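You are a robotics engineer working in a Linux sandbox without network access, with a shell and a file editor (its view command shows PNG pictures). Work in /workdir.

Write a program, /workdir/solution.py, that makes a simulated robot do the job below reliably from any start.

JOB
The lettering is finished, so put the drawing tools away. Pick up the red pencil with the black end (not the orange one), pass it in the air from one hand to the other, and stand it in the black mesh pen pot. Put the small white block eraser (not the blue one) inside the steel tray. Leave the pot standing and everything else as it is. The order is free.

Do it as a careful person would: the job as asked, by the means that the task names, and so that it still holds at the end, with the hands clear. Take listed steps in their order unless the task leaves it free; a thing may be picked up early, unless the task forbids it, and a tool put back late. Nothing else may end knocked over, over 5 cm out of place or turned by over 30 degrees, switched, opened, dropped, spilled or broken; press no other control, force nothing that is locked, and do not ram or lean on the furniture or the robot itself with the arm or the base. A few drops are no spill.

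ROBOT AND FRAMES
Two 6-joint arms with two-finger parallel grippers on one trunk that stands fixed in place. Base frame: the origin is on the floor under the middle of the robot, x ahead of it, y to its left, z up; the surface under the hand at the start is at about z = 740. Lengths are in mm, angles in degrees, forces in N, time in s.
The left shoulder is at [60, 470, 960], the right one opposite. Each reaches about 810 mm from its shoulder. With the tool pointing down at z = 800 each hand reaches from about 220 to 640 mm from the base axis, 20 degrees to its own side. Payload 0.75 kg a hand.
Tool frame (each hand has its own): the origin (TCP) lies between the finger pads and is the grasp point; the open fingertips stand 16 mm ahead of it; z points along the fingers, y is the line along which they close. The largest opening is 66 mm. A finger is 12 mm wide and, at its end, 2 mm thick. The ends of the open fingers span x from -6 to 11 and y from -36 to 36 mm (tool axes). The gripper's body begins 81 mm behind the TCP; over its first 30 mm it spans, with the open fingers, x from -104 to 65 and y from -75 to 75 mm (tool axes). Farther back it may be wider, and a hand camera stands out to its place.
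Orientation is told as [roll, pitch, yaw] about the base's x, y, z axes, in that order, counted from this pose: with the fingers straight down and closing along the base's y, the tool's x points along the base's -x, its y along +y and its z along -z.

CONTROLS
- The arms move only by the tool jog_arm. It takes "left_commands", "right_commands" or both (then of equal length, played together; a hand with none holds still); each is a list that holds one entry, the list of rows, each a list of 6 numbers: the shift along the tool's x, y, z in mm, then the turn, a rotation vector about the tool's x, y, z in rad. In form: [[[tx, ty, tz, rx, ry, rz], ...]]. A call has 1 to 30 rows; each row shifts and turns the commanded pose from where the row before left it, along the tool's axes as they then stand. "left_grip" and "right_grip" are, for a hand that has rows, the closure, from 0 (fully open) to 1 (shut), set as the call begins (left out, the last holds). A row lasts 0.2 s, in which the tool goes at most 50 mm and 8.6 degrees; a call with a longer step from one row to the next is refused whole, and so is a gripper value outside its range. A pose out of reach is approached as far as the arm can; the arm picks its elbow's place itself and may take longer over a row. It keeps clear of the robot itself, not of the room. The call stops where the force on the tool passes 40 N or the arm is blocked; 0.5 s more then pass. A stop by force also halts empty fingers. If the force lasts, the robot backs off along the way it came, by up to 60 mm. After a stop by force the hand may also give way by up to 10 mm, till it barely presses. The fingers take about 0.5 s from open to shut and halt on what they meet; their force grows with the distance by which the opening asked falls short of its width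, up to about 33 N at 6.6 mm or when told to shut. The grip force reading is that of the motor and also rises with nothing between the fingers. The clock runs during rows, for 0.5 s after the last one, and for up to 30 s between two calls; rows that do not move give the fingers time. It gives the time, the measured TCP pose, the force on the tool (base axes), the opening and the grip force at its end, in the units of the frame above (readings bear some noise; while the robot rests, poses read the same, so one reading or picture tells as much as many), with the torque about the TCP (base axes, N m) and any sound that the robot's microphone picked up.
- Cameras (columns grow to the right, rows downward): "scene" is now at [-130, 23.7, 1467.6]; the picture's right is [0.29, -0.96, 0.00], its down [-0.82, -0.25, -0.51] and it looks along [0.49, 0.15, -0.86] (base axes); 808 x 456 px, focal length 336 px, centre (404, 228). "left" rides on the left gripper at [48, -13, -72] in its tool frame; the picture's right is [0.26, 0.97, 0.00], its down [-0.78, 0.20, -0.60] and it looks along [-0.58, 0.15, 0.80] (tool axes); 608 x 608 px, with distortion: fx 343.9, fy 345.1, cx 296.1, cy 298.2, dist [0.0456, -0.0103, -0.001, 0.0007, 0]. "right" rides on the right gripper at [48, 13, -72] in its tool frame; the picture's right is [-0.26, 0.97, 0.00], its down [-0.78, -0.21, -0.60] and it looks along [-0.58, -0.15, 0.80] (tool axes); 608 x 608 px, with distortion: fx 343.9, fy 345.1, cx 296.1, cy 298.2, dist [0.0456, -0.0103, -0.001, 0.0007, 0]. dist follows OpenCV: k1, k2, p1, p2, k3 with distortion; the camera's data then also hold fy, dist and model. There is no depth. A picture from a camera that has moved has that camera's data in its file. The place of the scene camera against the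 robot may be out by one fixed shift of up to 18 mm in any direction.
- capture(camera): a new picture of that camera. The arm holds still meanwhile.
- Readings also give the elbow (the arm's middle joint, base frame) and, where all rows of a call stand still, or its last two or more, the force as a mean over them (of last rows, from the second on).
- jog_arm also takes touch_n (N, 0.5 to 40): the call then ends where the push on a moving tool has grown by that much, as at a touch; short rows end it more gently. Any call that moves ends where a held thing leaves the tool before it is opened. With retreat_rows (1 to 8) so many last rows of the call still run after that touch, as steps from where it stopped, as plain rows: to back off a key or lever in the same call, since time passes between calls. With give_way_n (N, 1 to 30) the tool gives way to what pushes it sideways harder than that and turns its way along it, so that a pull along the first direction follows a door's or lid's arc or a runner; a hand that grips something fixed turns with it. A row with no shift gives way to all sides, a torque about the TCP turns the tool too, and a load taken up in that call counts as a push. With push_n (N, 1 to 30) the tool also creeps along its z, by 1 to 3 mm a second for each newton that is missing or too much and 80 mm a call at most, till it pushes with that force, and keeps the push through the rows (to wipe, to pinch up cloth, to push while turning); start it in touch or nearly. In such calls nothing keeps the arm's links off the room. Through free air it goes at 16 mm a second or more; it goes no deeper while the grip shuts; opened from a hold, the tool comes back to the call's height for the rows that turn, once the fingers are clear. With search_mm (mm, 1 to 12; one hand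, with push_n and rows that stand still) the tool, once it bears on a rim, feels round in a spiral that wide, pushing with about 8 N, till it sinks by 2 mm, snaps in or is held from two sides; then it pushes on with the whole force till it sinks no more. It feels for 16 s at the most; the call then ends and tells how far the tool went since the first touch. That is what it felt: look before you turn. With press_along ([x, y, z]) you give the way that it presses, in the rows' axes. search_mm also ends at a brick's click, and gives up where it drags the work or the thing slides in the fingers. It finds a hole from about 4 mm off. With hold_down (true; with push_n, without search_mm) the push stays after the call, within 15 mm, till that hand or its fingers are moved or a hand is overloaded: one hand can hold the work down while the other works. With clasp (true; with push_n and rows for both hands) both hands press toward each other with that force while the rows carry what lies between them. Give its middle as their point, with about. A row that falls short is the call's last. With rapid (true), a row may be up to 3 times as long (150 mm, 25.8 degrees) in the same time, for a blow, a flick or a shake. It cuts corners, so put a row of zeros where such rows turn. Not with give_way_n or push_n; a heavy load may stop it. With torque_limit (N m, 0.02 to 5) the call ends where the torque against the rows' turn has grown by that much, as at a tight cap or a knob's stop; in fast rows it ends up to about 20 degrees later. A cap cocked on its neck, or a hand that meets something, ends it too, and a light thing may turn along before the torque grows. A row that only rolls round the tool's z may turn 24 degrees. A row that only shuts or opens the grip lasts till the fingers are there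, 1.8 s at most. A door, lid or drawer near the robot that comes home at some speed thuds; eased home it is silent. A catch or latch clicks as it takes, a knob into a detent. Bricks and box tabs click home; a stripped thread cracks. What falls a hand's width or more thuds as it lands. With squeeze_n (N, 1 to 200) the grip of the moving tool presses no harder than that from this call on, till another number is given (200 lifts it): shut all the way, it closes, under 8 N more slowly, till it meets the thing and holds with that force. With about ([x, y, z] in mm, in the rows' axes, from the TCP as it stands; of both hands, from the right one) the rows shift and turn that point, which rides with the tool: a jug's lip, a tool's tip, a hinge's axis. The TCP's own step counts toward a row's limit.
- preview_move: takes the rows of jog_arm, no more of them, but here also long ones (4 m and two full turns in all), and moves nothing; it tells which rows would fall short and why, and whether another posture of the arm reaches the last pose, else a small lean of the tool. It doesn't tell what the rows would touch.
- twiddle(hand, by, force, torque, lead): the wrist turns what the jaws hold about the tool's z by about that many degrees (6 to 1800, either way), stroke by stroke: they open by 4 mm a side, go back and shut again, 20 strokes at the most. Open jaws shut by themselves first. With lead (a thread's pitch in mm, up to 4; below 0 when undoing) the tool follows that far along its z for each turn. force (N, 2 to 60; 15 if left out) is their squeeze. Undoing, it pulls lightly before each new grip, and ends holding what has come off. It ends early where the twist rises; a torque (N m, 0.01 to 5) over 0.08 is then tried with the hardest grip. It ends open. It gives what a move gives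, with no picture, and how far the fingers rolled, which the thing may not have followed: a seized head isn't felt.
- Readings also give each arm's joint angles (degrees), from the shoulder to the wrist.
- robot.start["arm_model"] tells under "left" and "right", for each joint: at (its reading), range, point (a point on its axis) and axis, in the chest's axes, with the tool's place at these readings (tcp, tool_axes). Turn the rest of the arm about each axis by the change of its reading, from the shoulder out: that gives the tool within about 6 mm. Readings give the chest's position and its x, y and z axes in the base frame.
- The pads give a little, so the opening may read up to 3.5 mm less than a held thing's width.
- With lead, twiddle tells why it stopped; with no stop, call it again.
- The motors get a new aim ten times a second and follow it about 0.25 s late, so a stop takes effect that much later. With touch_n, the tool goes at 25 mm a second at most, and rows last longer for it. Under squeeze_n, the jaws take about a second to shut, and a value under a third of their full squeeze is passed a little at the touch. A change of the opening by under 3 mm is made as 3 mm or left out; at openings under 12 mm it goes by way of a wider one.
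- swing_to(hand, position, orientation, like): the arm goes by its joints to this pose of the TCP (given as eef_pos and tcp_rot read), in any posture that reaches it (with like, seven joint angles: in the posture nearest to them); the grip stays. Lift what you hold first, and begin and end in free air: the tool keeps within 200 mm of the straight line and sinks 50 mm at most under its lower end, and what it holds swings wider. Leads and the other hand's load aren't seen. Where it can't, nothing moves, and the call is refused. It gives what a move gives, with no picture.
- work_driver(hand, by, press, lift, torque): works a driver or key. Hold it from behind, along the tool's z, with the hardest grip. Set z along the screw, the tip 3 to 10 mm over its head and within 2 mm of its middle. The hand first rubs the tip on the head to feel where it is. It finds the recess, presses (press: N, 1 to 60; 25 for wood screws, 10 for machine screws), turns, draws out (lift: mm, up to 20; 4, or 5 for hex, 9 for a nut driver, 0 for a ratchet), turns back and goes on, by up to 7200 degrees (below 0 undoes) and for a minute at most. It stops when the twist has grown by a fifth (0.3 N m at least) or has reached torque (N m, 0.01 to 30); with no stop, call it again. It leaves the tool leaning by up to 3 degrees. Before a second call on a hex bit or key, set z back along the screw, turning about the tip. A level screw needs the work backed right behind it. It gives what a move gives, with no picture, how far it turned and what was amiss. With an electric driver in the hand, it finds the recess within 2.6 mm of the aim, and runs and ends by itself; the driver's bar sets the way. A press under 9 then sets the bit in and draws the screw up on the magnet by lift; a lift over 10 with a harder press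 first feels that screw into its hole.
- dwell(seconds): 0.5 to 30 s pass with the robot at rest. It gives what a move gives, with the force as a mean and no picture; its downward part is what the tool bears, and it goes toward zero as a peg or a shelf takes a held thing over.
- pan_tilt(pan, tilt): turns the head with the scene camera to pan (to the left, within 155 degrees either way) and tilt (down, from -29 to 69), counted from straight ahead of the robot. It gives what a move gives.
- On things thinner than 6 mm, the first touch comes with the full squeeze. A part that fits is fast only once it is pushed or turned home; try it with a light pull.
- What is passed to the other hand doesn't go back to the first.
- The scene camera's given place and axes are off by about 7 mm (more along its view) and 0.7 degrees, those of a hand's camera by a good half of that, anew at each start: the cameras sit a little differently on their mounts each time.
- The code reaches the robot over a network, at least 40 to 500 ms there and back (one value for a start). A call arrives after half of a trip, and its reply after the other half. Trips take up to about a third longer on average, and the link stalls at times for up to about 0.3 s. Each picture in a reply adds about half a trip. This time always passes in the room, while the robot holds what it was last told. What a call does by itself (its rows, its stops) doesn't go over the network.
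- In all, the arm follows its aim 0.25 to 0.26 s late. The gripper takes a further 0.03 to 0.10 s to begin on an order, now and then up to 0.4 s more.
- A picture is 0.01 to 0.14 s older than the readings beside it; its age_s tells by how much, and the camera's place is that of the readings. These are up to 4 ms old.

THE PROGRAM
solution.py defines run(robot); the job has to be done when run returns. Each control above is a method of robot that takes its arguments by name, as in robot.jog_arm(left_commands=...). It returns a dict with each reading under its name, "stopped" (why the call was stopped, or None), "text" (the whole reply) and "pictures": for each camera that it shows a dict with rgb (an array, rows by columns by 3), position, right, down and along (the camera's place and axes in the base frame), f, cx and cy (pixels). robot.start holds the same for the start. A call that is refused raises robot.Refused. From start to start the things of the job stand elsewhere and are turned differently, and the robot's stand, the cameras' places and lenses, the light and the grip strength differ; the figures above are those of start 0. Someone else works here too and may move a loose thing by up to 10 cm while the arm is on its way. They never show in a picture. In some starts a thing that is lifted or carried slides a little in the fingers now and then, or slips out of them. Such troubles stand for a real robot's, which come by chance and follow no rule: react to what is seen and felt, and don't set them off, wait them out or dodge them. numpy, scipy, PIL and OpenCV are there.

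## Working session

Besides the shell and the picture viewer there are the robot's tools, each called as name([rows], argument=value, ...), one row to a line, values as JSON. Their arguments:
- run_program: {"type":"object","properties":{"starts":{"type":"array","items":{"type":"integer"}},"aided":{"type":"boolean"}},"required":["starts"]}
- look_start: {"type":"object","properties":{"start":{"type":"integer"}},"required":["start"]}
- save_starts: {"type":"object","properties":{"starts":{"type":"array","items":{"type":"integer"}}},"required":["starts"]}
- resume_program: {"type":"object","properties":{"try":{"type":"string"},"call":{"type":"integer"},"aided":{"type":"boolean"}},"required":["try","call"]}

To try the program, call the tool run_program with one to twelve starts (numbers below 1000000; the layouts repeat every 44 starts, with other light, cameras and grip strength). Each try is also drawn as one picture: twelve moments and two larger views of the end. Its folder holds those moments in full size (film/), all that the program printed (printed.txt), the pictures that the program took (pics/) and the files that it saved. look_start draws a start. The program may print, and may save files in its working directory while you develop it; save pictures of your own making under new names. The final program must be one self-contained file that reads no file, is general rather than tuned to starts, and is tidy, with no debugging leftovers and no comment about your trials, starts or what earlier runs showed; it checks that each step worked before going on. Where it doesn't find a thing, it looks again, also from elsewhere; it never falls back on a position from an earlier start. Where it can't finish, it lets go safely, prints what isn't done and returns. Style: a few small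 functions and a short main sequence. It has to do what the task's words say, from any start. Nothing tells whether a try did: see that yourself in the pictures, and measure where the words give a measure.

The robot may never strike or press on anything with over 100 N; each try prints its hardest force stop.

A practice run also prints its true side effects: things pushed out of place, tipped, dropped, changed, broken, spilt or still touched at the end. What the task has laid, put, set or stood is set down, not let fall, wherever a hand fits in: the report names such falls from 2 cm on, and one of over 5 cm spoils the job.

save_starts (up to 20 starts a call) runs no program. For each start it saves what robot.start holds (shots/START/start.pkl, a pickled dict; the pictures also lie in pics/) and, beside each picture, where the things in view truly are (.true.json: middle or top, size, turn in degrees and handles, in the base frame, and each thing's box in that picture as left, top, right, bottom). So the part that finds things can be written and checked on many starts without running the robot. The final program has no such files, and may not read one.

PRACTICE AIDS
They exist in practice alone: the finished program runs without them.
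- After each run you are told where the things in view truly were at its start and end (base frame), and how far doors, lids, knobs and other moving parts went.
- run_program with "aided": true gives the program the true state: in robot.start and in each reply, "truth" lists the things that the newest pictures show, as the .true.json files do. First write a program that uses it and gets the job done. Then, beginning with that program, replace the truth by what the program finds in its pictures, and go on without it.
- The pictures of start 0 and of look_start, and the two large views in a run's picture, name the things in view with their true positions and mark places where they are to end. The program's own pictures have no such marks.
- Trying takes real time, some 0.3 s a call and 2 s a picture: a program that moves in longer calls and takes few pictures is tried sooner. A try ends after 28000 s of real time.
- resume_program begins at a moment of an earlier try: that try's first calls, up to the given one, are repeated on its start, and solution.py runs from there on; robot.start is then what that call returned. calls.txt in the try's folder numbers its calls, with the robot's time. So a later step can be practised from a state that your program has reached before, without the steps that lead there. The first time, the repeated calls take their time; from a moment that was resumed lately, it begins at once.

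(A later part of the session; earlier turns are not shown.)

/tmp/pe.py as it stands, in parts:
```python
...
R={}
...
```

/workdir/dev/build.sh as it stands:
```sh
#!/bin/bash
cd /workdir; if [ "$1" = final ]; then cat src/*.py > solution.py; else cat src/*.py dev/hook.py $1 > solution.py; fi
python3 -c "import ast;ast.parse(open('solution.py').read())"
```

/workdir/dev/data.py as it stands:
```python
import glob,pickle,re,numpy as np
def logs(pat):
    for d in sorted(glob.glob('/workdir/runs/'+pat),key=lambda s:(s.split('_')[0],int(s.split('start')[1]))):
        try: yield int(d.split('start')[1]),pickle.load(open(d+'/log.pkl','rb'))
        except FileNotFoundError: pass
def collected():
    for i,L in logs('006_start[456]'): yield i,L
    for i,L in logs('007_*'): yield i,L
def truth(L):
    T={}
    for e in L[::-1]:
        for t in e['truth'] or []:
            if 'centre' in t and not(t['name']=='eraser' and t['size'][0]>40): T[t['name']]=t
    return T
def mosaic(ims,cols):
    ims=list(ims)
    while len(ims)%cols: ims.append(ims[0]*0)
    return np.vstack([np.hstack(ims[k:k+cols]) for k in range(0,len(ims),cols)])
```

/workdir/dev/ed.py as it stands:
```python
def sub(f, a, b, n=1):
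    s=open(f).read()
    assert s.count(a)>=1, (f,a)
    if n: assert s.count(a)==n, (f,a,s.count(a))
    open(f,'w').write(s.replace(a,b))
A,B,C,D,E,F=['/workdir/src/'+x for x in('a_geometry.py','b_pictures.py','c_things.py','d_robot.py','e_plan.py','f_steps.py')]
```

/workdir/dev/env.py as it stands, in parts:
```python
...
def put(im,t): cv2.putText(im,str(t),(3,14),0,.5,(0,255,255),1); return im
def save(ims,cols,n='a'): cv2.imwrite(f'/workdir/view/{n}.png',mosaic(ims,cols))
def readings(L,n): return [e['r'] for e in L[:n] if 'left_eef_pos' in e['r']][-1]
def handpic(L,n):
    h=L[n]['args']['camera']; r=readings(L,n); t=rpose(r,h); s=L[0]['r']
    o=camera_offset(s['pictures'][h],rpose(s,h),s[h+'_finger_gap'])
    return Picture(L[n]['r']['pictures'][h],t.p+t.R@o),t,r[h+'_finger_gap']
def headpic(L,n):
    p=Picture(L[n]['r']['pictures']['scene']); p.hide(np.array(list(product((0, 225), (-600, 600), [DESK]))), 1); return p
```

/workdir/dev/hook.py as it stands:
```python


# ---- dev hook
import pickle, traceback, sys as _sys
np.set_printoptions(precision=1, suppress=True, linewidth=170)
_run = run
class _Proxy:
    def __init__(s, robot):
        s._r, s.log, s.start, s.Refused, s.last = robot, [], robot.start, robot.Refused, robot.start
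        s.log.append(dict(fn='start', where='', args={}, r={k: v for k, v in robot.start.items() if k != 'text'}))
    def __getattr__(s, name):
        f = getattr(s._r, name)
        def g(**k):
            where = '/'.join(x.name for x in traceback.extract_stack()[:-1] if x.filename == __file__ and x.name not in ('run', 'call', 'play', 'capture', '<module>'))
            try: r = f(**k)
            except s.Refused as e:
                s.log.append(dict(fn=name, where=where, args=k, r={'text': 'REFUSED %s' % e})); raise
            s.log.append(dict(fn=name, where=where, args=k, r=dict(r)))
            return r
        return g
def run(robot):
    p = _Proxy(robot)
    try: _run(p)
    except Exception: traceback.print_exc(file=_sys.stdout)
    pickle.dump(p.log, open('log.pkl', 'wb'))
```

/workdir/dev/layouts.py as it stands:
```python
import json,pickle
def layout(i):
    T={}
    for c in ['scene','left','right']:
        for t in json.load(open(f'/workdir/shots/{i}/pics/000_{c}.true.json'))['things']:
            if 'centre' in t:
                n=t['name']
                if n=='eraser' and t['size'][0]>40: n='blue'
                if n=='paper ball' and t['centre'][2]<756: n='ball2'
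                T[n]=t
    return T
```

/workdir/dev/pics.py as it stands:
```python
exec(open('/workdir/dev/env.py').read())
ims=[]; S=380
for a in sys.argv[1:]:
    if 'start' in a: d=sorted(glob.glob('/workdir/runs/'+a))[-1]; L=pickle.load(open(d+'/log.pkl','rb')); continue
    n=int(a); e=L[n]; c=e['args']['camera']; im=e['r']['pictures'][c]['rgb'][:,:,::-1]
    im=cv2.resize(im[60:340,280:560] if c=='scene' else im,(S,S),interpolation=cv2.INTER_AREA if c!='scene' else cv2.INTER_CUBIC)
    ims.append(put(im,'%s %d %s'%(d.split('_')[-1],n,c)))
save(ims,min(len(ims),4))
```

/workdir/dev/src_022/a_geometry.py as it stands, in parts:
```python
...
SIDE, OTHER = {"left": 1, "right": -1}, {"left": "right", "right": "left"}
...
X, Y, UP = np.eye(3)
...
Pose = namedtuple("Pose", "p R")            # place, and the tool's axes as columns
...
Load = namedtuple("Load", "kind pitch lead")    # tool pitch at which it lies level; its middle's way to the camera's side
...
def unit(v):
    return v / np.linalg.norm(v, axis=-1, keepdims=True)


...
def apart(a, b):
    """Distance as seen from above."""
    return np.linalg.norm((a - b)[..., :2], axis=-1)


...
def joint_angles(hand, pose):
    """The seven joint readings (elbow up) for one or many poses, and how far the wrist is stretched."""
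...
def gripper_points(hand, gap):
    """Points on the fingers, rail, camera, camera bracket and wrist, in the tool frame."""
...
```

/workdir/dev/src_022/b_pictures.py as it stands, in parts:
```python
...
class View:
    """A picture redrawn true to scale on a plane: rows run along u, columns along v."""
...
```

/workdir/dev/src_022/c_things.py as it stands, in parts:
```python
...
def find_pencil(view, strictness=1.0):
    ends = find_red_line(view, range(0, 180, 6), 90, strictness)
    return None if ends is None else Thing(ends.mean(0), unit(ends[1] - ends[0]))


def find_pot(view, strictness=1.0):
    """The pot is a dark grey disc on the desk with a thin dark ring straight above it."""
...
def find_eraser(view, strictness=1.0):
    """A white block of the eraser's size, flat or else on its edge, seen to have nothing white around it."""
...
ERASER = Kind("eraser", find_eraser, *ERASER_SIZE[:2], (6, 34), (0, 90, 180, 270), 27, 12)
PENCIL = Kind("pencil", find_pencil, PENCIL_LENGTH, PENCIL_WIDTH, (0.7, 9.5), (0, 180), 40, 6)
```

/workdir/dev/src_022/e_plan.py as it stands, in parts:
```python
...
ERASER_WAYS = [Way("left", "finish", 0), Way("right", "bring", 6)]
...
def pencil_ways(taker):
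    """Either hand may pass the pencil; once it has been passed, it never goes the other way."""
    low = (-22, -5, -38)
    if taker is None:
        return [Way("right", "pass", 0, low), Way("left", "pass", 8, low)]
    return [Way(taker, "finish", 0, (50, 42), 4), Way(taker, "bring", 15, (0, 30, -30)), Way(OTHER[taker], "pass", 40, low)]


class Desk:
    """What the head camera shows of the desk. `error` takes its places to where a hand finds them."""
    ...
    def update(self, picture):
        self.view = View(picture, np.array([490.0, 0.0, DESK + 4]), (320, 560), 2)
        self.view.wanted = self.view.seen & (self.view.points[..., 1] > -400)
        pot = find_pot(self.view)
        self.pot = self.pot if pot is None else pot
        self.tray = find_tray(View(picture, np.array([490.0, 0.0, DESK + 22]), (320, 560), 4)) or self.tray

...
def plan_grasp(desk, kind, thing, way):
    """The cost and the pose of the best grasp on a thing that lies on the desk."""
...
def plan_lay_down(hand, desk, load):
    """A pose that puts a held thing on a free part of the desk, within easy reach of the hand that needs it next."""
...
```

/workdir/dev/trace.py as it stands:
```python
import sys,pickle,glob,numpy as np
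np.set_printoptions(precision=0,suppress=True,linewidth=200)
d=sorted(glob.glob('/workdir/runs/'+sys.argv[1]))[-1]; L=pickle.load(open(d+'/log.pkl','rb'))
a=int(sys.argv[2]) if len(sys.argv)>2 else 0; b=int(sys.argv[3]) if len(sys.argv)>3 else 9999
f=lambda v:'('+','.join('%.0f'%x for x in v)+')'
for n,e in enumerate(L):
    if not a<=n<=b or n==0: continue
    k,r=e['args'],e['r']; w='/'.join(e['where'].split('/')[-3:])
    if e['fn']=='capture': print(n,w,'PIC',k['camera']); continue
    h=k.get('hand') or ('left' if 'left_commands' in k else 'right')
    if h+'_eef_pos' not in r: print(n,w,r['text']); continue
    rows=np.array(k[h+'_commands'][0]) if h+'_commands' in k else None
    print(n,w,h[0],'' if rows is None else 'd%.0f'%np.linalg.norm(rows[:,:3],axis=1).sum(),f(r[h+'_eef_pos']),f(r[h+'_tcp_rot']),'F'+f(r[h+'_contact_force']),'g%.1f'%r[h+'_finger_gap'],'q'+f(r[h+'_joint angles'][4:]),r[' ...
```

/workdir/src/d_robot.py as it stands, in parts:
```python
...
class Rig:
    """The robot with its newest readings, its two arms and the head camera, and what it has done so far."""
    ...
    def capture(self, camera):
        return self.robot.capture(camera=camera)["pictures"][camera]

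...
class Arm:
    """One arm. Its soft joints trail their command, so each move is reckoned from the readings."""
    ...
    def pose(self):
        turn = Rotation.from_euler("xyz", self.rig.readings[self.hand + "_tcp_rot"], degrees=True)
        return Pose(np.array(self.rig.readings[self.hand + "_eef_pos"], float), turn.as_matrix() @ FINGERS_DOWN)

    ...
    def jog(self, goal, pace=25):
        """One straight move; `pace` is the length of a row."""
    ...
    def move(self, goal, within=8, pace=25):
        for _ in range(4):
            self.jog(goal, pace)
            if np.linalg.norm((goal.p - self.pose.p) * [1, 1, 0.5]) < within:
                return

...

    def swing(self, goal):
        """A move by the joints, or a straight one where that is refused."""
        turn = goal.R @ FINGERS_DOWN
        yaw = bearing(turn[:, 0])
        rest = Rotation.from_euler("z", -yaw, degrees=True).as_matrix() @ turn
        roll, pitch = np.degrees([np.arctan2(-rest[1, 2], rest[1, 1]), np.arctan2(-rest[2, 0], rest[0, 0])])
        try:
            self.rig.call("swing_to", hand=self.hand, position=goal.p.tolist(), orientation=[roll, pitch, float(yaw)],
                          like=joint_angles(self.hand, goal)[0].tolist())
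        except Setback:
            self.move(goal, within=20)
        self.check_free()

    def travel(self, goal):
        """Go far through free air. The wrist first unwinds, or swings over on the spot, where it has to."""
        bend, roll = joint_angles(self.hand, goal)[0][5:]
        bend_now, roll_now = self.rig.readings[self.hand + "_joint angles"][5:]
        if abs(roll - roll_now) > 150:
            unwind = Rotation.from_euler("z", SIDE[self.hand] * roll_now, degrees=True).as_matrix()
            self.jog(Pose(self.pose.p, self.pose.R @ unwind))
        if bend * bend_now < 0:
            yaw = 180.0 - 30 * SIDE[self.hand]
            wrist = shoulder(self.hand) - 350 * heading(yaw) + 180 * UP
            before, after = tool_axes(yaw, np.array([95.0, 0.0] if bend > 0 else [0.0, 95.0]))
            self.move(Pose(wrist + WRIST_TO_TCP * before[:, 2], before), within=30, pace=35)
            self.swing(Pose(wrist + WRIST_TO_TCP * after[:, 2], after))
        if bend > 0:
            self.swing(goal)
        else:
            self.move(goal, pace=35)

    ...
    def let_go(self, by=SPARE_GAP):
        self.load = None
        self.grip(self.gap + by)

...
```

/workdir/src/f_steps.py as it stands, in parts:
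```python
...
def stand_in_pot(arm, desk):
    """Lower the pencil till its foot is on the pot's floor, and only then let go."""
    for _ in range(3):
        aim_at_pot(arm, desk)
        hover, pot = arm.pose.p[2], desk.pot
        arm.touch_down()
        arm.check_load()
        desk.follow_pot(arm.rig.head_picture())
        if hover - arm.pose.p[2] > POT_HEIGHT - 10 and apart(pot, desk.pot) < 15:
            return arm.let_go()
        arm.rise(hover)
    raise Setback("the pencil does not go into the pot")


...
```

View /workdir/runs/022_start141/film.png

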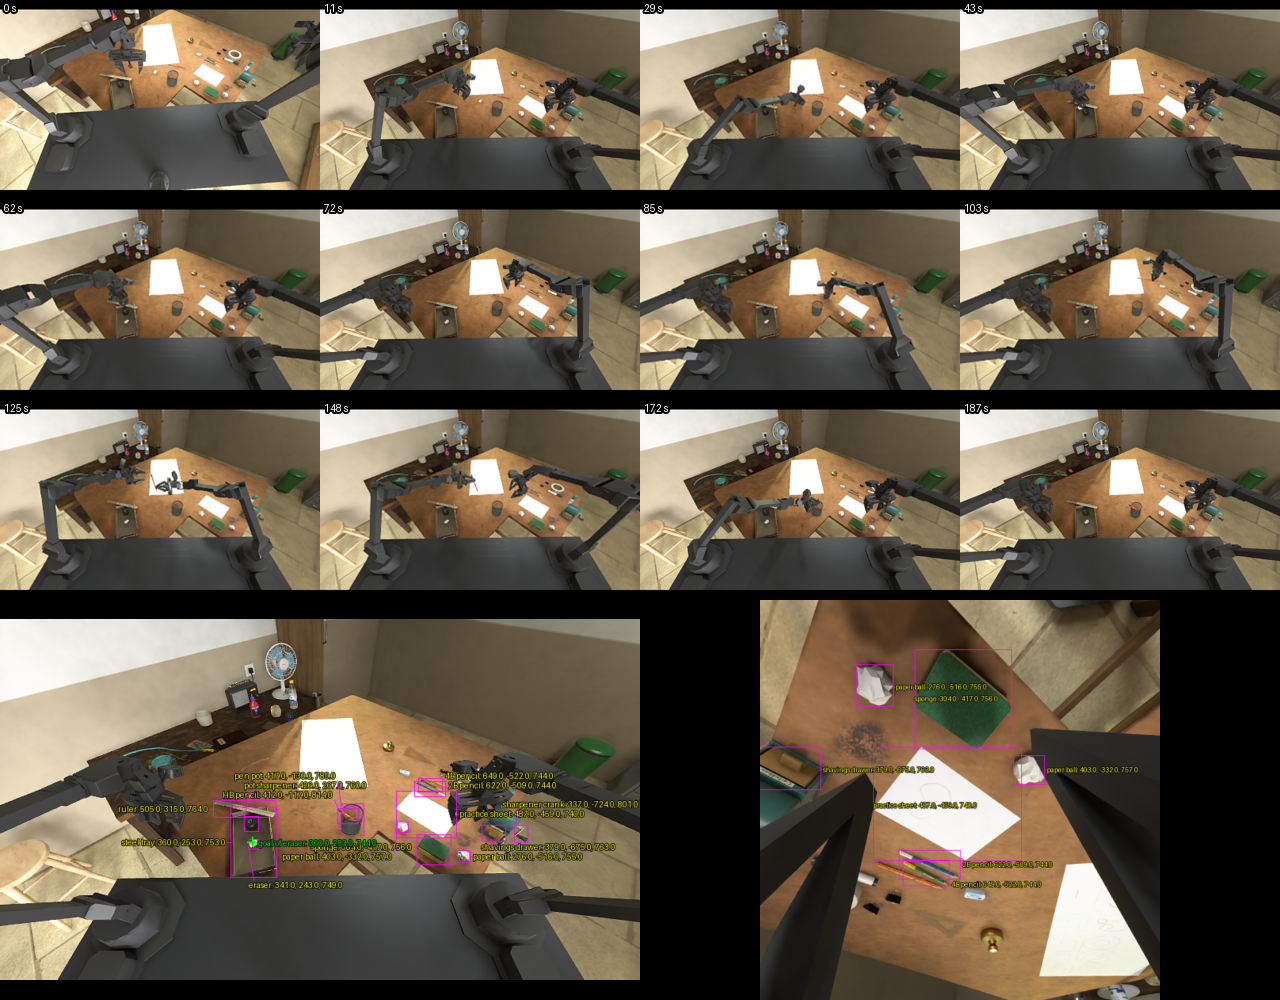

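```bash
cd /workdir && python3 dev/trace.py 022_start141 84 102 | cut -c1-150;  python3 dev/trace.py 022_start157 84 101 | cut -c1-150; python3 dev/trace.py 022_start148 8 45 | cut -c1-170
```

```text
84 back_off/move/jog r d91 (501,-84,963) (60,-88,30) F(16,8,-8) g32.2 q(103,71,-127) 
85 hand_over/move/jog r d150 (422,-213,955) (-1,-31,90) F(15,5,-2) g32.2 q(33,58,-82) 
86 rise/move/jog r d25 (419,-215,976) (-0,-30,90) F(2,1,-8) g32.2 q(31,61,-80) 
87 hand_over/park/grip r d0 (419,-215,977) (-1,-30,90) F(3,1,-8) g66.0 q(31,62,-79) 
88 park/travel/swing r  (281,-418,976) (0,1,11) F(12,4,1) g66.0 q(0,74,3) 
89 reach/move/jog l d188 (422,-132,1019) (-1,-75,-79) F(-12,16,2) g4.0 q(-92,-28,85) 
90 stand_in_pot/aim_at_pot/head_picture PIC scene
91 put_pencil_away/stand_in_pot/touch_down l d0 (424,-134,978) (1,-76,-81) F(2,-2,4) g4.0 q(-81,-28,72) 
92 put_pencil_away/stand_in_pot/touch_down l d0 (424,-134,931) (1,-75,-81) F(1,-2,4) g4.0 q(-71,-29,60) 
93 put_pencil_away/stand_in_pot/touch_down l d0 (423,-133,882) (0,-75,-80) F(-3,5,5) g4.0 q(-63,-31,51) 
94 put_pencil_away/stand_in_pot/touch_down l d0 (424,-134,876) (1,-76,-81) F(-6,8,9) g4.0 q(-61,-32,49) 
95 put_pencil_away/stand_in_pot/touch_down l d0 (424,-135,876) (2,-76,-82) F(-6,7,10) g4.0 q(-61,-32,48) 
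96 put_pencil_away/stand_in_pot/head_picture PIC scene
97 stand_in_pot/let_go/grip l d0 (423,-134,868) (1,-75,-81) F(0,2,6) g30.1 q(-60,-32,48) 
98 back_off/move/jog l d95 (404,-50,881) (-3,-73,-77) F(11,-13,-8) g30.1 q(-56,-39,39) 
99 rise/move/jog l d99 (402,-45,976) (-4,-73,-76) F(1,0,-8) g30.1 q(-72,-34,58) 
100 park/park/grip l d0 (403,-45,978) (-4,-73,-76) F(-1,-1,-8) g66.0 q(-73,-34,60) 
101 travel/move/jog l d328 (533,198,1156) (-169,-85,139) F(2,-2,-10) g66.0 q(0,-28,1) 
102 park/travel/swing l  (361,297,936) (0,1,-30) F(-10,6,-2) g66.0 q(0,67,0) 
84 park/travel/swing r  (282,-419,976) (0,1,11) F(11,4,0) g65.8 q(0,74,2) 
85 reach/move/jog l d236 (403,-188,1016) (-0,-74,-75) F(-12,18,5) g4.9 q(-110,-18,107) 
86 stand_in_pot/aim_at_pot/head_picture PIC scene
87 reach/move/jog l d24 (382,-194,1006) (1,-72,-80) F(-10,14,-1) g4.9 q(-117,-22,112) 
88 reach/move/jog l d13 (378,-194,1007) (-1,-72,-79) F(-4,4,-4) g4.9 q(-116,-23,111) 
89 reach/move/jog l d12 (379,-194,1008) (-1,-71,-79) F(2,-4,-8) g4.9 q(-117,-23,112) 
90 reach/move/jog l d11 (380,-193,1020) (0,-72,-80) F(7,-11,-6) g4.9 q(-116,-23,112) 
91 stand_in_pot/aim_at_pot/head_picture PIC scene
92 put_pencil_away/stand_in_pot/touch_down l d0 (380,-193,1012) (4,-76,-84) F(3,-4,4) g4.9 q(-100,-21,94) 
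93 put_pencil_away/stand_in_pot/touch_down l d0 (381,-193,970) (5,-76,-85) F(2,-3,5) g4.9 q(-83,-20,76) 
94 put_pencil_away/stand_in_pot/touch_down l d0 (382,-193,924) (5,-76,-85) F(2,-5,5) g4.9 q(-69,-21,61) 
95 put_pencil_away/stand_in_pot/touch_down l d0 (382,-192,886) (5,-76,-84) F(-8,12,11) g4.9 q(-59,-24,50) 
96 put_pencil_away/stand_in_pot/touch_down l d0 (382,-192,886) (5,-76,-85) F(-5,8,11) g4.9 q(-58,-24,50) 
97 put_pencil_away/stand_in_pot/head_picture PIC scene
98 stand_in_pot/let_go/grip l d0 (382,-191,875) (5,-75,-84) F(-3,6,4) g30.8 q(-59,-23,50) 
99 back_off/move/jog l d95 (364,-106,885) (1,-73,-80) F(10,-17,-10) g30.8 q(-48,-32,36) 
100 rise/move/jog l d95 (361,-102,976) (-1,-73,-79) F(-1,1,-9) g30.8 q(-66,-26,57) 
101 park/park/grip l d0 (362,-102,977) (0,-73,-80) F(2,-4,-8) g65.8 q(-67,-26,57) 
8 fetch/match_cameras/head_picture PIC scene
9 pick_up/travel/swing r  (464,-151,937) (5,24,-31) F(-22,-13,-4) g66.0 q(23,91,60) 
10 fetch/pick_up/grip r d0 (464,-150,937) (5,24,-31) F(4,2,4) g47.9 q(24,91,60) 
11 reach/move/jog r d119 (482,-140,821) (5,24,-31) F(-20,-12,3) g47.9 q(24,79,55) 
12 pick_up/steer/look PIC right
13 reach/move/jog r d40 (478,-138,785) (7,24,-31) F(5,2,5) g47.9 q(25,72,52) 
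14 pick_up/steer/look PIC right
15 reach/move/jog r d11 (468,-134,778) (6,24,-30) F(4,2,4) g47.9 q(26,72,52) 
16 fetch/pick_up/touch_down r d0 (466,-136,752) (6,24,-31) F(-6,-6,11) g48.8 q(26,69,52) 
17 fetch/pick_up/touch_down r d0 (466,-136,752) (6,24,-31) F(-6,-5,8) g48.8 q(26,69,52) 
18 fetch/pick_up/grip r d0 (466,-136,750) (6,24,-31) F(-7,-6,7) g25.7 q(26,69,52) 
19 fetch/pick_up/touch_down r d0 (466,-136,750) (6,24,-31) F(-7,-6,9) g26.4 q(26,69,52) 
20 fetch/pick_up/touch_down r d0 (466,-136,750) (6,24,-31) F(-6,-6,8) g26.7 q(26,69,52) 
21 fetch/pick_up/grip r d0 (467,-135,750) (6,24,-31) F(-8,-5,8) g18.2 q(26,69,52) 
22 rise/move/jog r d195 (458,-140,918) (3,26,-32) F(-3,-2,-8) g17.8 q(24,90,61) 
23 lay_down/travel/swing REFUSED it found no way there; nothing moved
24 swing/move/jog r d178 (408,-57,940) (-6,32,-135) F(10,9,-2) g17.8 q(8,36,175) 
25 swing/move/jog r d80 (407,-56,940) (-7,32,-135) F(12,14,-0) g17.8 q(9,36,175) 
26 swing/move/jog r d78 (407,-55,940) (-7,32,-135) F(13,14,-1) g17.8 q(10,36,175) 
27 swing/move/jog r d77 (407,-56,940) (-7,32,-135) F(9,11,-3) g17.8 q(10,36,175) 
28 reach/move/jog r d180 (408,-56,940) (-8,32,-136) F(11,13,0) g17.8 q(10,35,175) 
29 reach/move/jog r d181 (408,-56,940) (-9,32,-137) F(10,12,0) g17.8 q(11,35,175) 
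30 reach/move/jog r d181 (409,-56,938) (-9,32,-138) F(9,11,-0) g17.8 q(11,34,175) 
31 reach/move/jog r d180 (409,-56,939) (-10,33,-138) F(9,11,1) g17.8 q(12,34,175) 
32 rise/move/jog r d101 (408,-58,967) (-10,32,-138) F(-2,-0,-9) g17.8 q(12,40,175) 
33 rise/move/jog r d73 (409,-57,990) (-10,32,-138) F(-1,0,-10) g17.8 q(12,44,175) 
34 rise/move/jog r d50 (410,-59,1005) (-10,32,-137) F(-2,0,-9) g17.8 q(11,46,175) 
35 park/travel/jog r d0 (412,-59,1009) (14,-32,37) F(1,2,-7) g17.8 q(12,46,-0) 
36 park/travel/swing r  (282,-418,976) (0,1,10) F(12,4,1) g17.8 q(0,74,3) 
37 attempt/<lambda>/survey r  (281,-419,975) (0,1,10) F(12,4,0) g17.8 q(0,74,3) 
38 <lambda>/survey/head_picture PIC scene
39 lay_down/travel/swing r  (365,5,936) (-10,24,147) F(-10,-22,-3) g17.8 q(-26,77,-79) 
40 reach/move/jog r d154 (374,31,785) (-12,24,148) F(-10,-21,4) g17.8 q(-29,60,-71) 
41 lay_down/set_down/touch_down r d0 (375,33,768) (-12,24,148) F(-10,-21,9) g17.8 q(-30,59,-70) 
42 lay_down/set_down/touch_down r d0 (376,34,768) (-13,24,148) F(-8,-19,9) g17.8 q(-30,58,-70) 
43 set_down/let_go/grip r d0 (375,34,764) (-12,24,148) F(-10,-22,7) g30.0 q(-30,58,-70) 
44 rise/move/jog r d218 (362,2,953) (-10,24,149) F(-1,-2,-8) g29.7 q(-26,78,-81) 
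45 park/park/grip r d0 (362,2,955) (-10,24,149) F(0,-3,-8) g65.7 q(-26,78,-81) 
```

```bash
cd /workdir && cat > dev/potmove.py <<'EOF'
exec(open('/workdir/dev/env.py').read())
for i,L in logs(sys.argv[1]):
    out=[];p0=None
    for n,e in enumerate(L):
        if e['fn']=='capture' and e['args']['camera']=='scene':
            pic=headpic(L,n)
            if p0 is None: d=Desk(); d.update(pic); p0=last=d.pot; continue
            p=find_pot(View(pic,p0+4*UP,(70,70),1))
            if p is not None and apart(p,last)>3.5: out.append('%d %s %s'%(n,e['where'].split('/')[-2],(p-last)[:2])); last=p
    print(i,out)
EOF
python3 dev/potmove.py '022_*'; python3 dev/pics.py 022_start141 90 96 105 022_start149 95 022_start157 91 97 106 022_start149 104 2>&1 | tail -1
```

```text
134 ['32 survey [-7. -6.]', '128 survey [-3.  2.]']
137 []
139 ['91 stand_in_pot [5. 3.]', '98 survey [-4. -2.]']
141 ['105 survey [-14.  10.]']
143 []
144 ['124 stand_in_pot [4. 2.]', '132 survey [-5. -2.]']
147 []
148 []
149 ['104 survey [-7.  8.]']
155 []
156 []
157 ['106 survey [-8. 13.]']
```

```bash
cd /workdir && sed -n 90,102p runs/022_start141/calls.txt | cut -c1-150; cat > dev/x4.py <<'EOF'


def _run(robot):
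    rig = Rig.__new__(Rig); rig.robot, rig.readings = robot, robot.start
    arm = Arm.__new__(Arm); arm.rig, arm.hand, arm.load = rig, 'left', None
    def show(t):
        r = robot.capture(camera='scene'); robot.capture(camera='left')
        print(t, arm.pose.p, np.round(rig.readings['left_tcp_rot']), [(x['name'], x['centre']) for x in r['truth'] if x['name'] in ('pen pot', 'HB pencil') and 'centre' in x])
    show('down')
    arm.let_go(); show('open')
    for k in range(3):
        arm.jog(Pose(arm.pose.p - 30 * arm.pose.R[:, 2] + 5 * UP, arm.pose.R)); show('back')
EOF
dev/build.sh dev/x4.py
```

```text
90 152.6 s capture
91 156.6 s jog_arm
92 160.4 s jog_arm
93 164.2 s jog_arm
94 168.0 s jog_arm
95 171.8 s jog_arm
96 172.1 s capture
97 173.6 s jog_arm
98 175.2 s jog_arm
99 176.8 s jog_arm
100 178.2 s jog_arm
101 180.9 s jog_arm
102 183.8 s swing_to
```

resume_program(try="022_start141", call=95, aided=true)

```text
start 141: the program ran to its end; ended at 181 s after 14 calls; force stops 0; side effects: none; picture: runs/023_start141/film.png
truly, at the start (base frame, mm): HB pencil middle [595.0, -209.0, 744.0], turned 69.0 degrees; pen pot top [430.0, -140.0, 744.0], turned -167.0 degrees; eraser middle [545.0, -12.0, 745.0], turned 144.0 degrees; steel tray top [360.0, 253.0, 744.0], turned -166.0 degrees; sharpener crank middle [337.0, -724.0, 801.0], turned to 0.0 degrees (shut 0.0, open 360.0); shavings drawer middle [379.0, -675.0, 763.0], slid to 0.0 (shut 0.0, open 46.0); glue stick middle [509.0, -771.0, 788.0], turned -135.0 degrees; steel tray middle [360.0, 253.0, 753.0], turned -166.0 degrees; paper ball middle [276.0, -516.0, 755.0]; pot sharpener middle [426.0, 267.0, 760.0], turned -135.0 degrees; pen pot middle [430.0, -140.0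, 789.0], turned -167.0 degrees; ruler middle [505.0, 315.0, 764.0], turned -112.0 degrees; sponge middle [304.0, -417.0, 756.0]; marker pen middle [619.0, -689.0, 749.0], turned -130.0 degrees
truly, at the end (base frame, mm): HB pencil middle [407.0, -114.0, 814.0], turned 106.0 degrees; pen pot top [411.0, -127.0, 744.0], turned 165.0 degrees; eraser middle [341.0, 243.0, 749.0], turned 138.0 degrees; steel tray top [360.0, 253.0, 744.0], turned -166.0 degrees; pen pot middle [411.0, -127.0, 789.0], turned 165.0 degrees; sponge middle [304.0, -417.0, 756.0]; paper ball middle [276.0, -516.0, 755.0]; paper ball middle [403.0, -332.0, 757.0]; practice sheet middle [487.0, -459.0, 740.0], its own corners [[509.0, -332.0, 740.0], [361.0, -481.0, 740.0], [465.0, -585.0, 740.0], [614.0, -437.0, 740.0]], 100% lying open; steel tray middle [360.0, 253.0, 753.0], turned -166.0 degrees; pot sharpener middle [426.0, 267.0, 760.0], turned -135.0 degrees; shavings drawer middle [379.0, -675.0, 763.0], slid to 0.0 (shut 0.0, open 46.0); sharpener crank middle [337.0, -724.0, 801.0], turned to 0.0 degrees (shut 0.0, open 360.0); ruler middle [505.0, 315.0, 764.0], turned -111.0 degrees; 2B pencil middle [622.0, -509.0, 744.0], turned -131.0 degrees; 4B pencil middle [649.0, -522.0, 744.0], turned -137.0 degrees
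truly, parts that move: sharpener crank turns from 0 (shut) to 360 (open) degrees: 0 at the start, 0 to 0 on the way, 0 at the end; shavings drawer slides from 0 (shut) to 46 (open) mm: 0 at the start, 0 to 0 on the way, 0 at the end
down [ 423.8 -134.7  876.1] [  2. -76. -82.] [('HB pencil', [425.0, -137.0, 830.0]), ('pen pot', [430.0, -140.0, 789.0])]
open [ 423.2 -134.   868. ] [  1. -75. -81.] [('HB pencil', [416.0, -138.0, 829.0]), ('pen pot', [430.0, -140.0, 789.0])]
back [ 412.9 -107.1  858.3] [ -3. -74. -77.] [('HB pencil', [416.0, -107.0, 820.0]), ('pen pot', [425.0, -129.0, 796.0])]
back [409.5 -76.7 865.6] [ -3. -73. -77.] [('HB pencil', [407.0, -114.0, 814.0]), ('pen pot', [411.0, -127.0, 789.0])]
back [405.3 -49.3 880.2] [ -4. -73. -76.] [('HB pencil', [407.0, -114.0, 814.0]), ('pen pot', [411.0, -127.0, 789.0])]
```

```bash
cd /workdir && python3 - <<'EOF'
exec(open('/workdir/dev/env.py').read())
L=pickle.load(open('runs/023_start141/log.pkl','rb'))
ims=[[],[]]
for n,e in enumerate(L):
    if e['fn']=='capture':
        c=e['args']['camera']; im=e['r']['pictures'][c]['rgb'][:,:,::-1]
        im=cv2.resize(im[190:310,370:490] if c=='scene' else im,(380,380),interpolation=cv2.INTER_CUBIC)
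        ims[c!='scene'].append(put(im,n))
save(ims[0][:4]+ims[1][:4],4)
EOF
```

```text
(no output)
```

View /workdir/view/a.png

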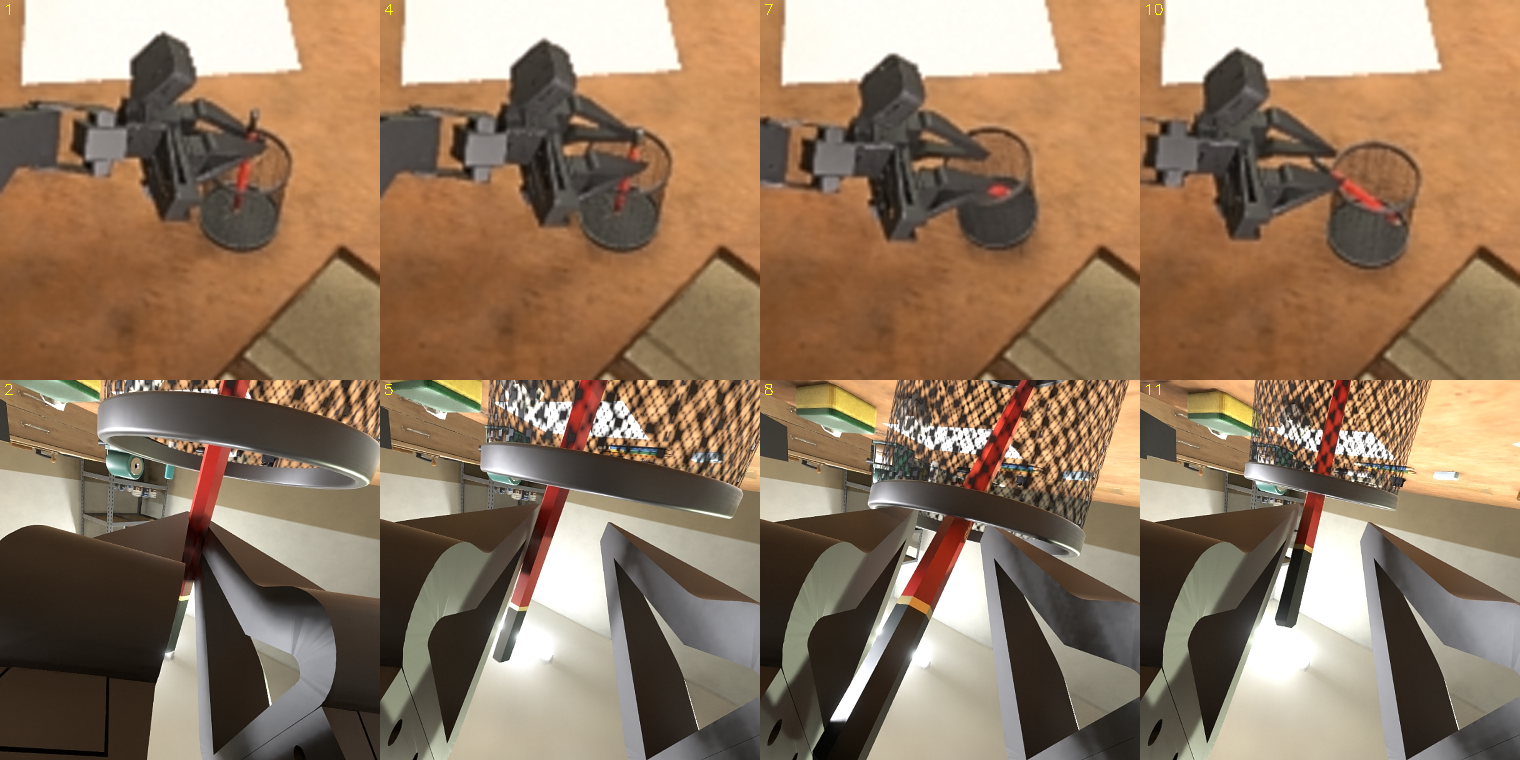

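```bash
cd /workdir && cat > dev/x4.py <<'EOF'


def _run(robot):
    rig = Rig.__new__(Rig); rig.robot, rig.readings = robot, robot.start
    arm = Arm.__new__(Arm); arm.rig, arm.hand, arm.load = rig, 'left', None
    def show(t):
        r = robot.capture(camera='scene')
        print(t, arm.pose.p, np.round(rig.readings['left_tcp_rot']), [(x['name'], x['centre']) for x in r['truth'] if x['name'] in ('pen pot', 'HB pencil') and 'centre' in x])
    show('down')
    arm.let_go(); show('open')
    arm.jog(Pose(arm.pose.p + 35 * UP, arm.pose.R)); show('up')
    for k in range(3):
        arm.jog(Pose(arm.pose.p - 30 * arm.pose.R[:, 2] + 5 * UP, arm.pose.R)); show('back')
EOF
dev/build.sh dev/x4.py
```

```text
(no output)
```

resume_program(try="022_start141", call=95, aided=true)

```text
start 141: the program ran to its end; ended at 181 s after 11 calls; force stops 0; side effects: none; picture: runs/024_start141/film.png
truly, at the start (base frame, mm): HB pencil middle [595.0, -209.0, 744.0], turned 69.0 degrees; pen pot top [430.0, -140.0, 744.0], turned -167.0 degrees; eraser middle [545.0, -12.0, 745.0], turned 144.0 degrees; steel tray top [360.0, 253.0, 744.0], turned -166.0 degrees; sharpener crank middle [337.0, -724.0, 801.0], turned to 0.0 degrees (shut 0.0, open 360.0); shavings drawer middle [379.0, -675.0, 763.0], slid to 0.0 (shut 0.0, open 46.0); glue stick middle [509.0, -771.0, 788.0], turned -135.0 degrees; steel tray middle [360.0, 253.0, 753.0], turned -166.0 degrees; paper ball middle [276.0, -516.0, 755.0]; pot sharpener middle [426.0, 267.0, 760.0], turned -135.0 degrees; pen pot middle [430.0, -140.0, 789.0], turned -167.0 degrees; ruler middle [505.0, 315.0, 764.0], turned -112.0 degrees; sponge middle [304.0, -417.0, 756.0]; marker pen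 middle [619.0, -689.0, 749.0], turned -130.0 degrees
truly, at the end (base frame, mm): HB pencil middle [424.0, -127.0, 814.0], turned 119.0 degrees; pen pot top [430.0, -140.0, 744.0], turned -167.0 degrees; eraser middle [341.0, 243.0, 749.0], turned 138.0 degrees; steel tray top [360.0, 253.0, 744.0], turned -166.0 degrees; pen pot middle [430.0, -140.0, 789.0], turned -167.0 degrees; sponge middle [304.0, -417.0, 756.0]; paper ball middle [276.0, -516.0, 755.0]; paper ball middle [403.0, -332.0, 757.0]; practice sheet middle [487.0, -459.0, 740.0], its own corners [[509.0, -332.0, 740.0], [361.0, -481.0, 740.0], [465.0, -585.0, 740.0], [614.0, -437.0, 740.0]], 100% lying open; shavings drawer middle [379.0, -675.0, 763.0], slid to 0.0 (shut 0.0, open 46.0); steel tray middle [360.0, 253.0, 753.0], turned -166.0 degrees; pot sharpener middle [426.0, 267.0, 760.0], turned -135.0 degrees; sharpener crank middle [337.0, -724.0, 801.0], turned to 0.0 degrees (shut 0.0, open 360.0); ruler middle [505.0, 315.0, 764.0], turned -111.0 degrees; 2B pencil middle [622.0, -509.0, 744.0], turned -131.0 degrees; 4B pencil middle [649.0, -522.0, 744.0], turned -137.0 degrees
truly, parts that move: sharpener crank turns from 0 (shut) to 360 (open) degrees: 0 at the start, 0 to 0 on the way, 0 at the end; shavings drawer slides from 0 (shut) to 46 (open) mm: 0 at the start, 0 to 0 on the way, 0 at the end
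down [ 423.8 -134.7  876.1] [  2. -76. -82.] [('HB pencil', [425.0, -137.0, 830.0]), ('pen pot', [430.0, -140.0, 789.0])]
open [ 423.2 -134.1  868. ] [  1. -75. -81.] [('HB pencil', [416.0, -137.0, 829.0]), ('pen pot', [430.0, -140.0, 789.0])]
up [ 421.5 -131.6  870.5] [ -3. -73. -77.] [('HB pencil', [414.0, -131.0, 828.0]), ('pen pot', [430.0, -140.0, 789.0])]
back [ 415.3 -105.5  885.7] [ -3. -73. -77.] [('HB pencil', [422.0, -129.0, 814.0]), ('pen pot', [430.0, -140.0, 789.0])]
back [410.8 -78.3 900.9] [ -3. -73. -77.] [('HB pencil', [424.0, -127.0, 814.0]), ('pen pot', [430.0, -140.0, 789.0])]
back [405.6 -50.  915.8] [ -4. -73. -76.] [('HB pencil', [424.0, -127.0, 814.0]), ('pen pot', [430.0, -140.0, 789.0])]
```

```bash
cd /workdir && cat > /tmp/e5.py <<'EOF'
exec(open('/workdir/dev/ed.py').read())
sub(F,'''            return arm.let_go()
''','''            arm.let_go()
            return arm.jog(Pose(arm.pose.p + 45 * UP, arm.pose.R))      # else the relieved hand sinks onto the rim
''')
sub(D,'''    def swing(self, goal):''','''    def unwind(self):
        roll = SIDE[self.hand] * self.rig.readings[self.hand + "_joint angles"][6]
        self.jog(Pose(self.pose.p, self.pose.R @ Rotation.from_euler("z", roll, degrees=True).as_matrix()))

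    def swing(self, goal):''')
sub(D,'''        except Setback:
            self.move(goal, within=20)
''','''        except Setback:
            self.unwind()
            self.move(goal, within=20)
''')
sub(D,'''            unwind = Rotation.from_euler("z", SIDE[self.hand] * roll_now, degrees=True).as_matrix()
            self.jog(Pose(self.pose.p, self.pose.R @ unwind))
''','''            self.unwind()
''')
EOF
python3 /tmp/e5.py; cat dev/plan_eval.py; python3 dev/trace.py 022_start134 5 22 | cut -c1-150; python3 dev/pics.py 022_start134 6 11 13
```

```text
exec(open('/workdir/dev/env.py').read())
import time
D=pickle.load(open('/tmp/erD.pkl','rb')); done=set()
def desc(h,P,th=None):
    q,s=joint_angles(h,P); pitch=np.degrees(np.arcsin(-P.R[2,0]))
    ask=np.degrees(np.arcsin(abs(unit(P.R[:,1]*[1,1,0])@th.along))) if th else 0
    return '%s(%3.0f,%4.0f) a%2.0f p%3.0f r%3.0f s%3.0f b%2.0f q%4.0f'%(h[0],P.p[0],P.p[1],ask,pitch,np.degrees(np.arcsin(P.R[2,1])),s,q[5],q[6])
for i,n,tag,pic,E,tray in D:
    if tag!='head' or i%44 in done: continue
    done.add(i%44); pic.rgb=pic.rgb.astype(np.float32); d=Desk(pic); t=time.time()
    e,p=find_eraser(d.view,.8),find_pencil(d.view,.8)
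    ways=[ERASER_TO_LAY,ERASER_TO_BRING]; r=[plan_grasp(d,ERASER,e,w) for w in ways]; k=int(r[1][0]<r[0][0])
    c,P=plan_grasp(d,PENCIL,p,PENCIL_TO_PASS)
    s='%2d P %4.1f %s | E %4.1f %s'%(i%44,c-40,desc('right',P,p),r[k][0],desc(ways[k].hand,r[k][1],e))
    if k: s+=' > '+desc('right',plan_lay_down('right',d,Load(ERASER,np.degrees(np.arcsin(-r[1][1].R[2,0])),0)))
    print(s)
5 look_over/travel/swing r  (499,-228,938) (1,1,66) F(-20,-11,-4) g66.1 q(0,82,-38) 
6 fetch/look_over/look PIC right
7 fetch/match_cameras/head_picture PIC scene
8 pick_up/travel/swing r  (527,-133,936) (11,-7,-3) F(-21,-15,-2) g66.1 q(5,73,35) 
9 fetch/pick_up/grip r d0 (527,-132,936) (11,-7,-3) F(-21,-15,-4) g52.1 q(5,73,35) 
10 reach/move/jog r d119 (551,-116,822) (12,-8,-3) F(-21,-15,2) g52.1 q(5,61,35) 
11 pick_up/steer/look PIC right
12 reach/move/jog r d39 (548,-110,788) (13,-9,-3) F(6,3,5) g52.1 q(6,54,34) 
13 pick_up/steer/look PIC right
14 reach/move/jog r d11 (543,-115,778) (12,-8,-3) F(5,5,5) g52.1 q(6,53,33) 
15 fetch/pick_up/touch_down r d0 (543,-115,763) (12,-8,-3) F(-2,-2,9) g52.1 q(6,51,33) 
16 fetch/pick_up/touch_down r d0 (543,-115,763) (12,-8,-3) F(-2,-2,10) g52.1 q(6,51,33) 
17 fetch/pick_up/grip r d0 (543,-115,761) (12,-8,-3) F(-8,-6,7) g30.1 q(6,51,33) 
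18 fetch/pick_up/touch_down r d0 (543,-115,761) (12,-8,-3) F(-8,-6,10) g30.4 q(6,51,33) 
19 fetch/pick_up/touch_down r d0 (543,-115,761) (12,-8,-3) F(-8,-6,9) g30.4 q(6,51,33) 
20 fetch/pick_up/grip r d0 (543,-115,761) (12,-8,-3) F(6,4,8) g18.2 q(6,51,33) 
21 rise/move/jog r d186 (521,-130,913) (10,-6,-2) F(-1,-2,-9) g18.2 q(5,71,35) 
22 lay_down/travel/swing r  (372,-13,914) (0,-5,55) F(2,4,-6) g18.2 q(0,78,0) 
```

```bash
cd /workdir && cat > dev/plan_eval.py <<'EOF'
exec(open('/workdir/dev/env.py').read())
from multiprocessing import Pool
def desc(h,P,d,th=None,gap=40):
    q,s=joint_angles(h,P); pitch=np.degrees(np.arcsin(-P.R[2,0]))
    ask=np.degrees(np.arcsin(abs(unit(P.R[:,1]*[1,1,0])@th.along))) if th else 0
    pts=P.p+gripper_points(h,gap)@P.R.T; off=np.maximum(apart(pts,d.pot)-40,pts[:,2]-838).min()
    return '%s a%2.0f p%3.0f r%3.0f s%3.0f b%2.0f q%4.0f pot%3.0f'%(h[0],ask,pitch,np.degrees(np.arcsin(P.R[2,1])),s,q[5],q[6],off)
J={}
for pat in ['011_*','012_*','013_*','016_*','017_*','020_*','021_*','022_*']:
  for i,L in logs(pat):
    S=[n for n,e in enumerate(L) if e['fn']=='capture' and 'survey' in e['where'] and e['args']['camera']=='scene']
    J[i%44]=headpic(L,S[0])
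def one(i):
    d=Desk(); d.update(J[i])
    e,p=find_eraser(d.view,.8),find_pencil(d.view,.8)
    r=[plan_grasp(d,ERASER,e,w) for w in ERASER_WAYS]; k=int(r[1][0]<r[0][0])
    W=pencil_ways(None); q=[plan_grasp(d,PENCIL,p,w) for w in W]; m=int(q[1][0]<q[0][0])
    s='%2d P %4.1f %s | E %4.1f %s'%(i,q[m][0],desc(W[m].hand,q[m][1],d,p,34),r[k][0],desc(ERASER_WAYS[k].hand,r[k][1],d,e,46))
    if k: s+=' > '+desc('right',plan_lay_down('right',d,Load(ERASER,np.degrees(np.arcsin(-r[1][1].R[2,0])),0)),d)
    return s
with Pool(2) as P: print('\n'.join(P.map(one,sorted(J))))
EOF
python3 dev/plan_eval.py
```

```text
 0 P  1.8 r a10 p 28 r -0 s549 b50 q -75 pot111 | E  8.8 r a10 p 28 r  5 s492 b28 q -42 pot 24 > r a 0 p 28 r  0 s479 b45 q -97 pot 28
 1 P  1.3 r a10 p 24 r  0 s546 b49 q  65 pot 41 | E 22.7 r a79 p 40 r -5 s572 b26 q -27 pot 14 > r a 0 p 21 r  0 s492 b31 q   0 pot 40
 2 P  0.7 r a 0 p -8 r -0 s509 b60 q  56 pot 31 | E 31.5 r a22 p  8 r 12 s571 b55 q  36 pot -5 > r a 0 p  8 r  0 s539 b54 q   0 pot 47
 3 P  0.0 r a 0 p -0 r  0 s462 b49 q -23 pot 92 | E  8.1 r a90 p-20 r  0 s500 b56 q  76 pot 28 > r a 0 p-20 r-11 s555 b56 q -72 pot  8
 4 P  0.3 r a 0 p 12 r  0 s545 b52 q  24 pot 54 | E  0.2 l a 0 p 12 r  0 s540 b50 q  -2 pot 97
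 5 P  1.4 r a10 p 20 r  0 s553 b55 q -71 pot269 | E  4.2 l a10 p 36 r  5 s556 b27 q -32 pot 54
 6 P  1.5 r a11 p 12 r -3 s551 b58 q -76 pot109 | E  4.7 l a87 p 32 r  5 s557 b50 q -87 pot 25
 7 P  0.1 r a 0 p -0 r  0 s531 b60 q  50 pot178 | E  1.9 l a 0 p 32 r -0 s550 b34 q  44 pot124
 8 P  2.6 r a21 p 20 r -3 s550 b55 q -81 pot186 | E  1.6 l a 9 p 20 r  6 s546 b46 q -60 pot166
 9 P  0.4 r a 0 p 12 r -0 s548 b56 q -54 pot 73 | E  3.0 l a 7 p 36 r  0 s555 b26 q  19 pot 58
10 P  3.9 r a21 p 20 r -3 s562 b59 q -82 pot251 | E  7.3 r a 0 p 28 r  0 s547 b33 q  11 pot 72 > r a 0 p 28 r -5 s547 b34 q  13 pot 23
11 P  0.2 r a 0 p  4 r  0 s541 b61 q  62 pot161 | E  7.0 r a 7 p 20 r -0 s547 b48 q  50 pot 84 > r a 0 p 20 r -0 s556 b45 q  -0 pot 38
12 P  0.0 r a 0 p -0 r  0 s524 b59 q   5 pot184 | E  8.2 r a90 p 24 r -0 s551 b43 q -43 pot140 > r a 0 p 24 r  0 s542 b37 q  -0 pot 27
13 P  2.4 r a11 p 24 r  3 s548 b49 q  71 pot 51 | E  8.3 l a77 p 32 r 10 s569 b34 q -49 pot 46
14 P  0.1 r a 0 p -0 r  0 s546 b64 q  44 pot105 | E  2.2 l a 9 p 24 r -5 s549 b38 q  30 pot 26
15 P  0.2 r a 0 p -0 r  0 s485 b52 q  67 pot147 | E  7.4 r a90 p 16 r  0 s543 b47 q -26 pot 52 > r a 0 p 16 r  6 s549 b47 q  33 pot 23
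16 P  0.0 r a 0 p -0 r  0 s547 b64 q  -9 pot101 | E  8.6 r a 9 p-20 r  6 s553 b69 q  56 pot 24 > r a 0 p-20 r-11 s555 b56 q -72 pot  4
17 P  1.0 r a10 p 20 r  0 s544 b51 q -62 pot108 | E  1.3 l a 0 p 28 r  0 s546 b33 q   4 pot109
18 P  0.0 r a 0 p -0 r  0 s484 b52 q -27 pot 89 | E  9.1 r a87 p-28 r  5 s548 b70 q  55 pot 29 > r a 0 p-28 r-11 s559 b60 q -67 pot -0
19 P  6.9 r a13 p 32 r  5 s565 b46 q  74 pot 25 | E  2.3 l a 0 p 36 r  0 s546 b24 q  13 pot105
20 P  0.0 r a 0 p -0 r  0 s502 b55 q -21 pot101 | E  0.4 l a 0 p 12 r -0 s541 b53 q  41 pot 29
21 P  1.0 r a 0 p 24 r -0 s546 b43 q  48 pot 85 | E  1.7 l a 0 p 32 r -0 s547 b28 q   5 pot 88
22 P  0.1 r a 0 p  4 r  0 s544 b60 q  34 pot 68 | E  1.4 l a 7 p 24 r  0 s550 b46 q -53 pot 57
23 P  0.0 r a 0 p -0 r  0 s516 b58 q  -7 pot169 | E  3.2 l a10 p 32 r -5 s505 b42 q -79 pot 25
24 P  0.5 r a 0 p -0 r  0 s455 b48 q  -6 pot 93 | E  1.3 l a90 p 12 r  0 s549 b52 q   9 pot 95
25 P  0.5 r a 0 p 12 r  0 s438 b39 q -68 pot 30 | E  1.2 l a 0 p 24 r  0 s545 b38 q   8 pot 27
27 P 18.4 r a23 p 32 r  5 s571 b49 q  78 pot 46 | E  6.6 r a 0 p 16 r  0 s547 b55 q  65 pot 32 > r a 0 p 16 r  0 s552 b48 q   0 pot 25
30 P 19.4 r a23 p-32 r -5 s573 b52 q -99 pot 48 | E  8.6 r a 7 p 32 r -0 s536 b38 q -64 pot 25 > r a 0 p 13 r -0 s503 b44 q  40 pot 29
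32 P 17.9 r a23 p 32 r -5 s572 b45 q -68 pot134 | E  0.4 l a 0 p 12 r  0 s544 b56 q  61 pot 51
33 P  0.3 r a 0 p -4 r  0 s526 b60 q -78 pot 67 | E  7.5 r a90 p 16 r  0 s548 b50 q  39 pot 80 > r a 0 p 16 r  0 s546 b47 q   0 pot 27
34 P  0.1 r a 0 p  4 r -0 s539 b59 q -42 pot 85 | E 10.3 r a10 p-32 r  5 s559 b35 q 132 pot 33 > r a 0 p-13 r-12 s552 b54 q -77 pot 27
35 P  0.5 r a 0 p 16 r -0 s546 b53 q  55 pot 55 | E  0.7 l a 0 p 20 r -0 s542 b46 q  44 pot122
```

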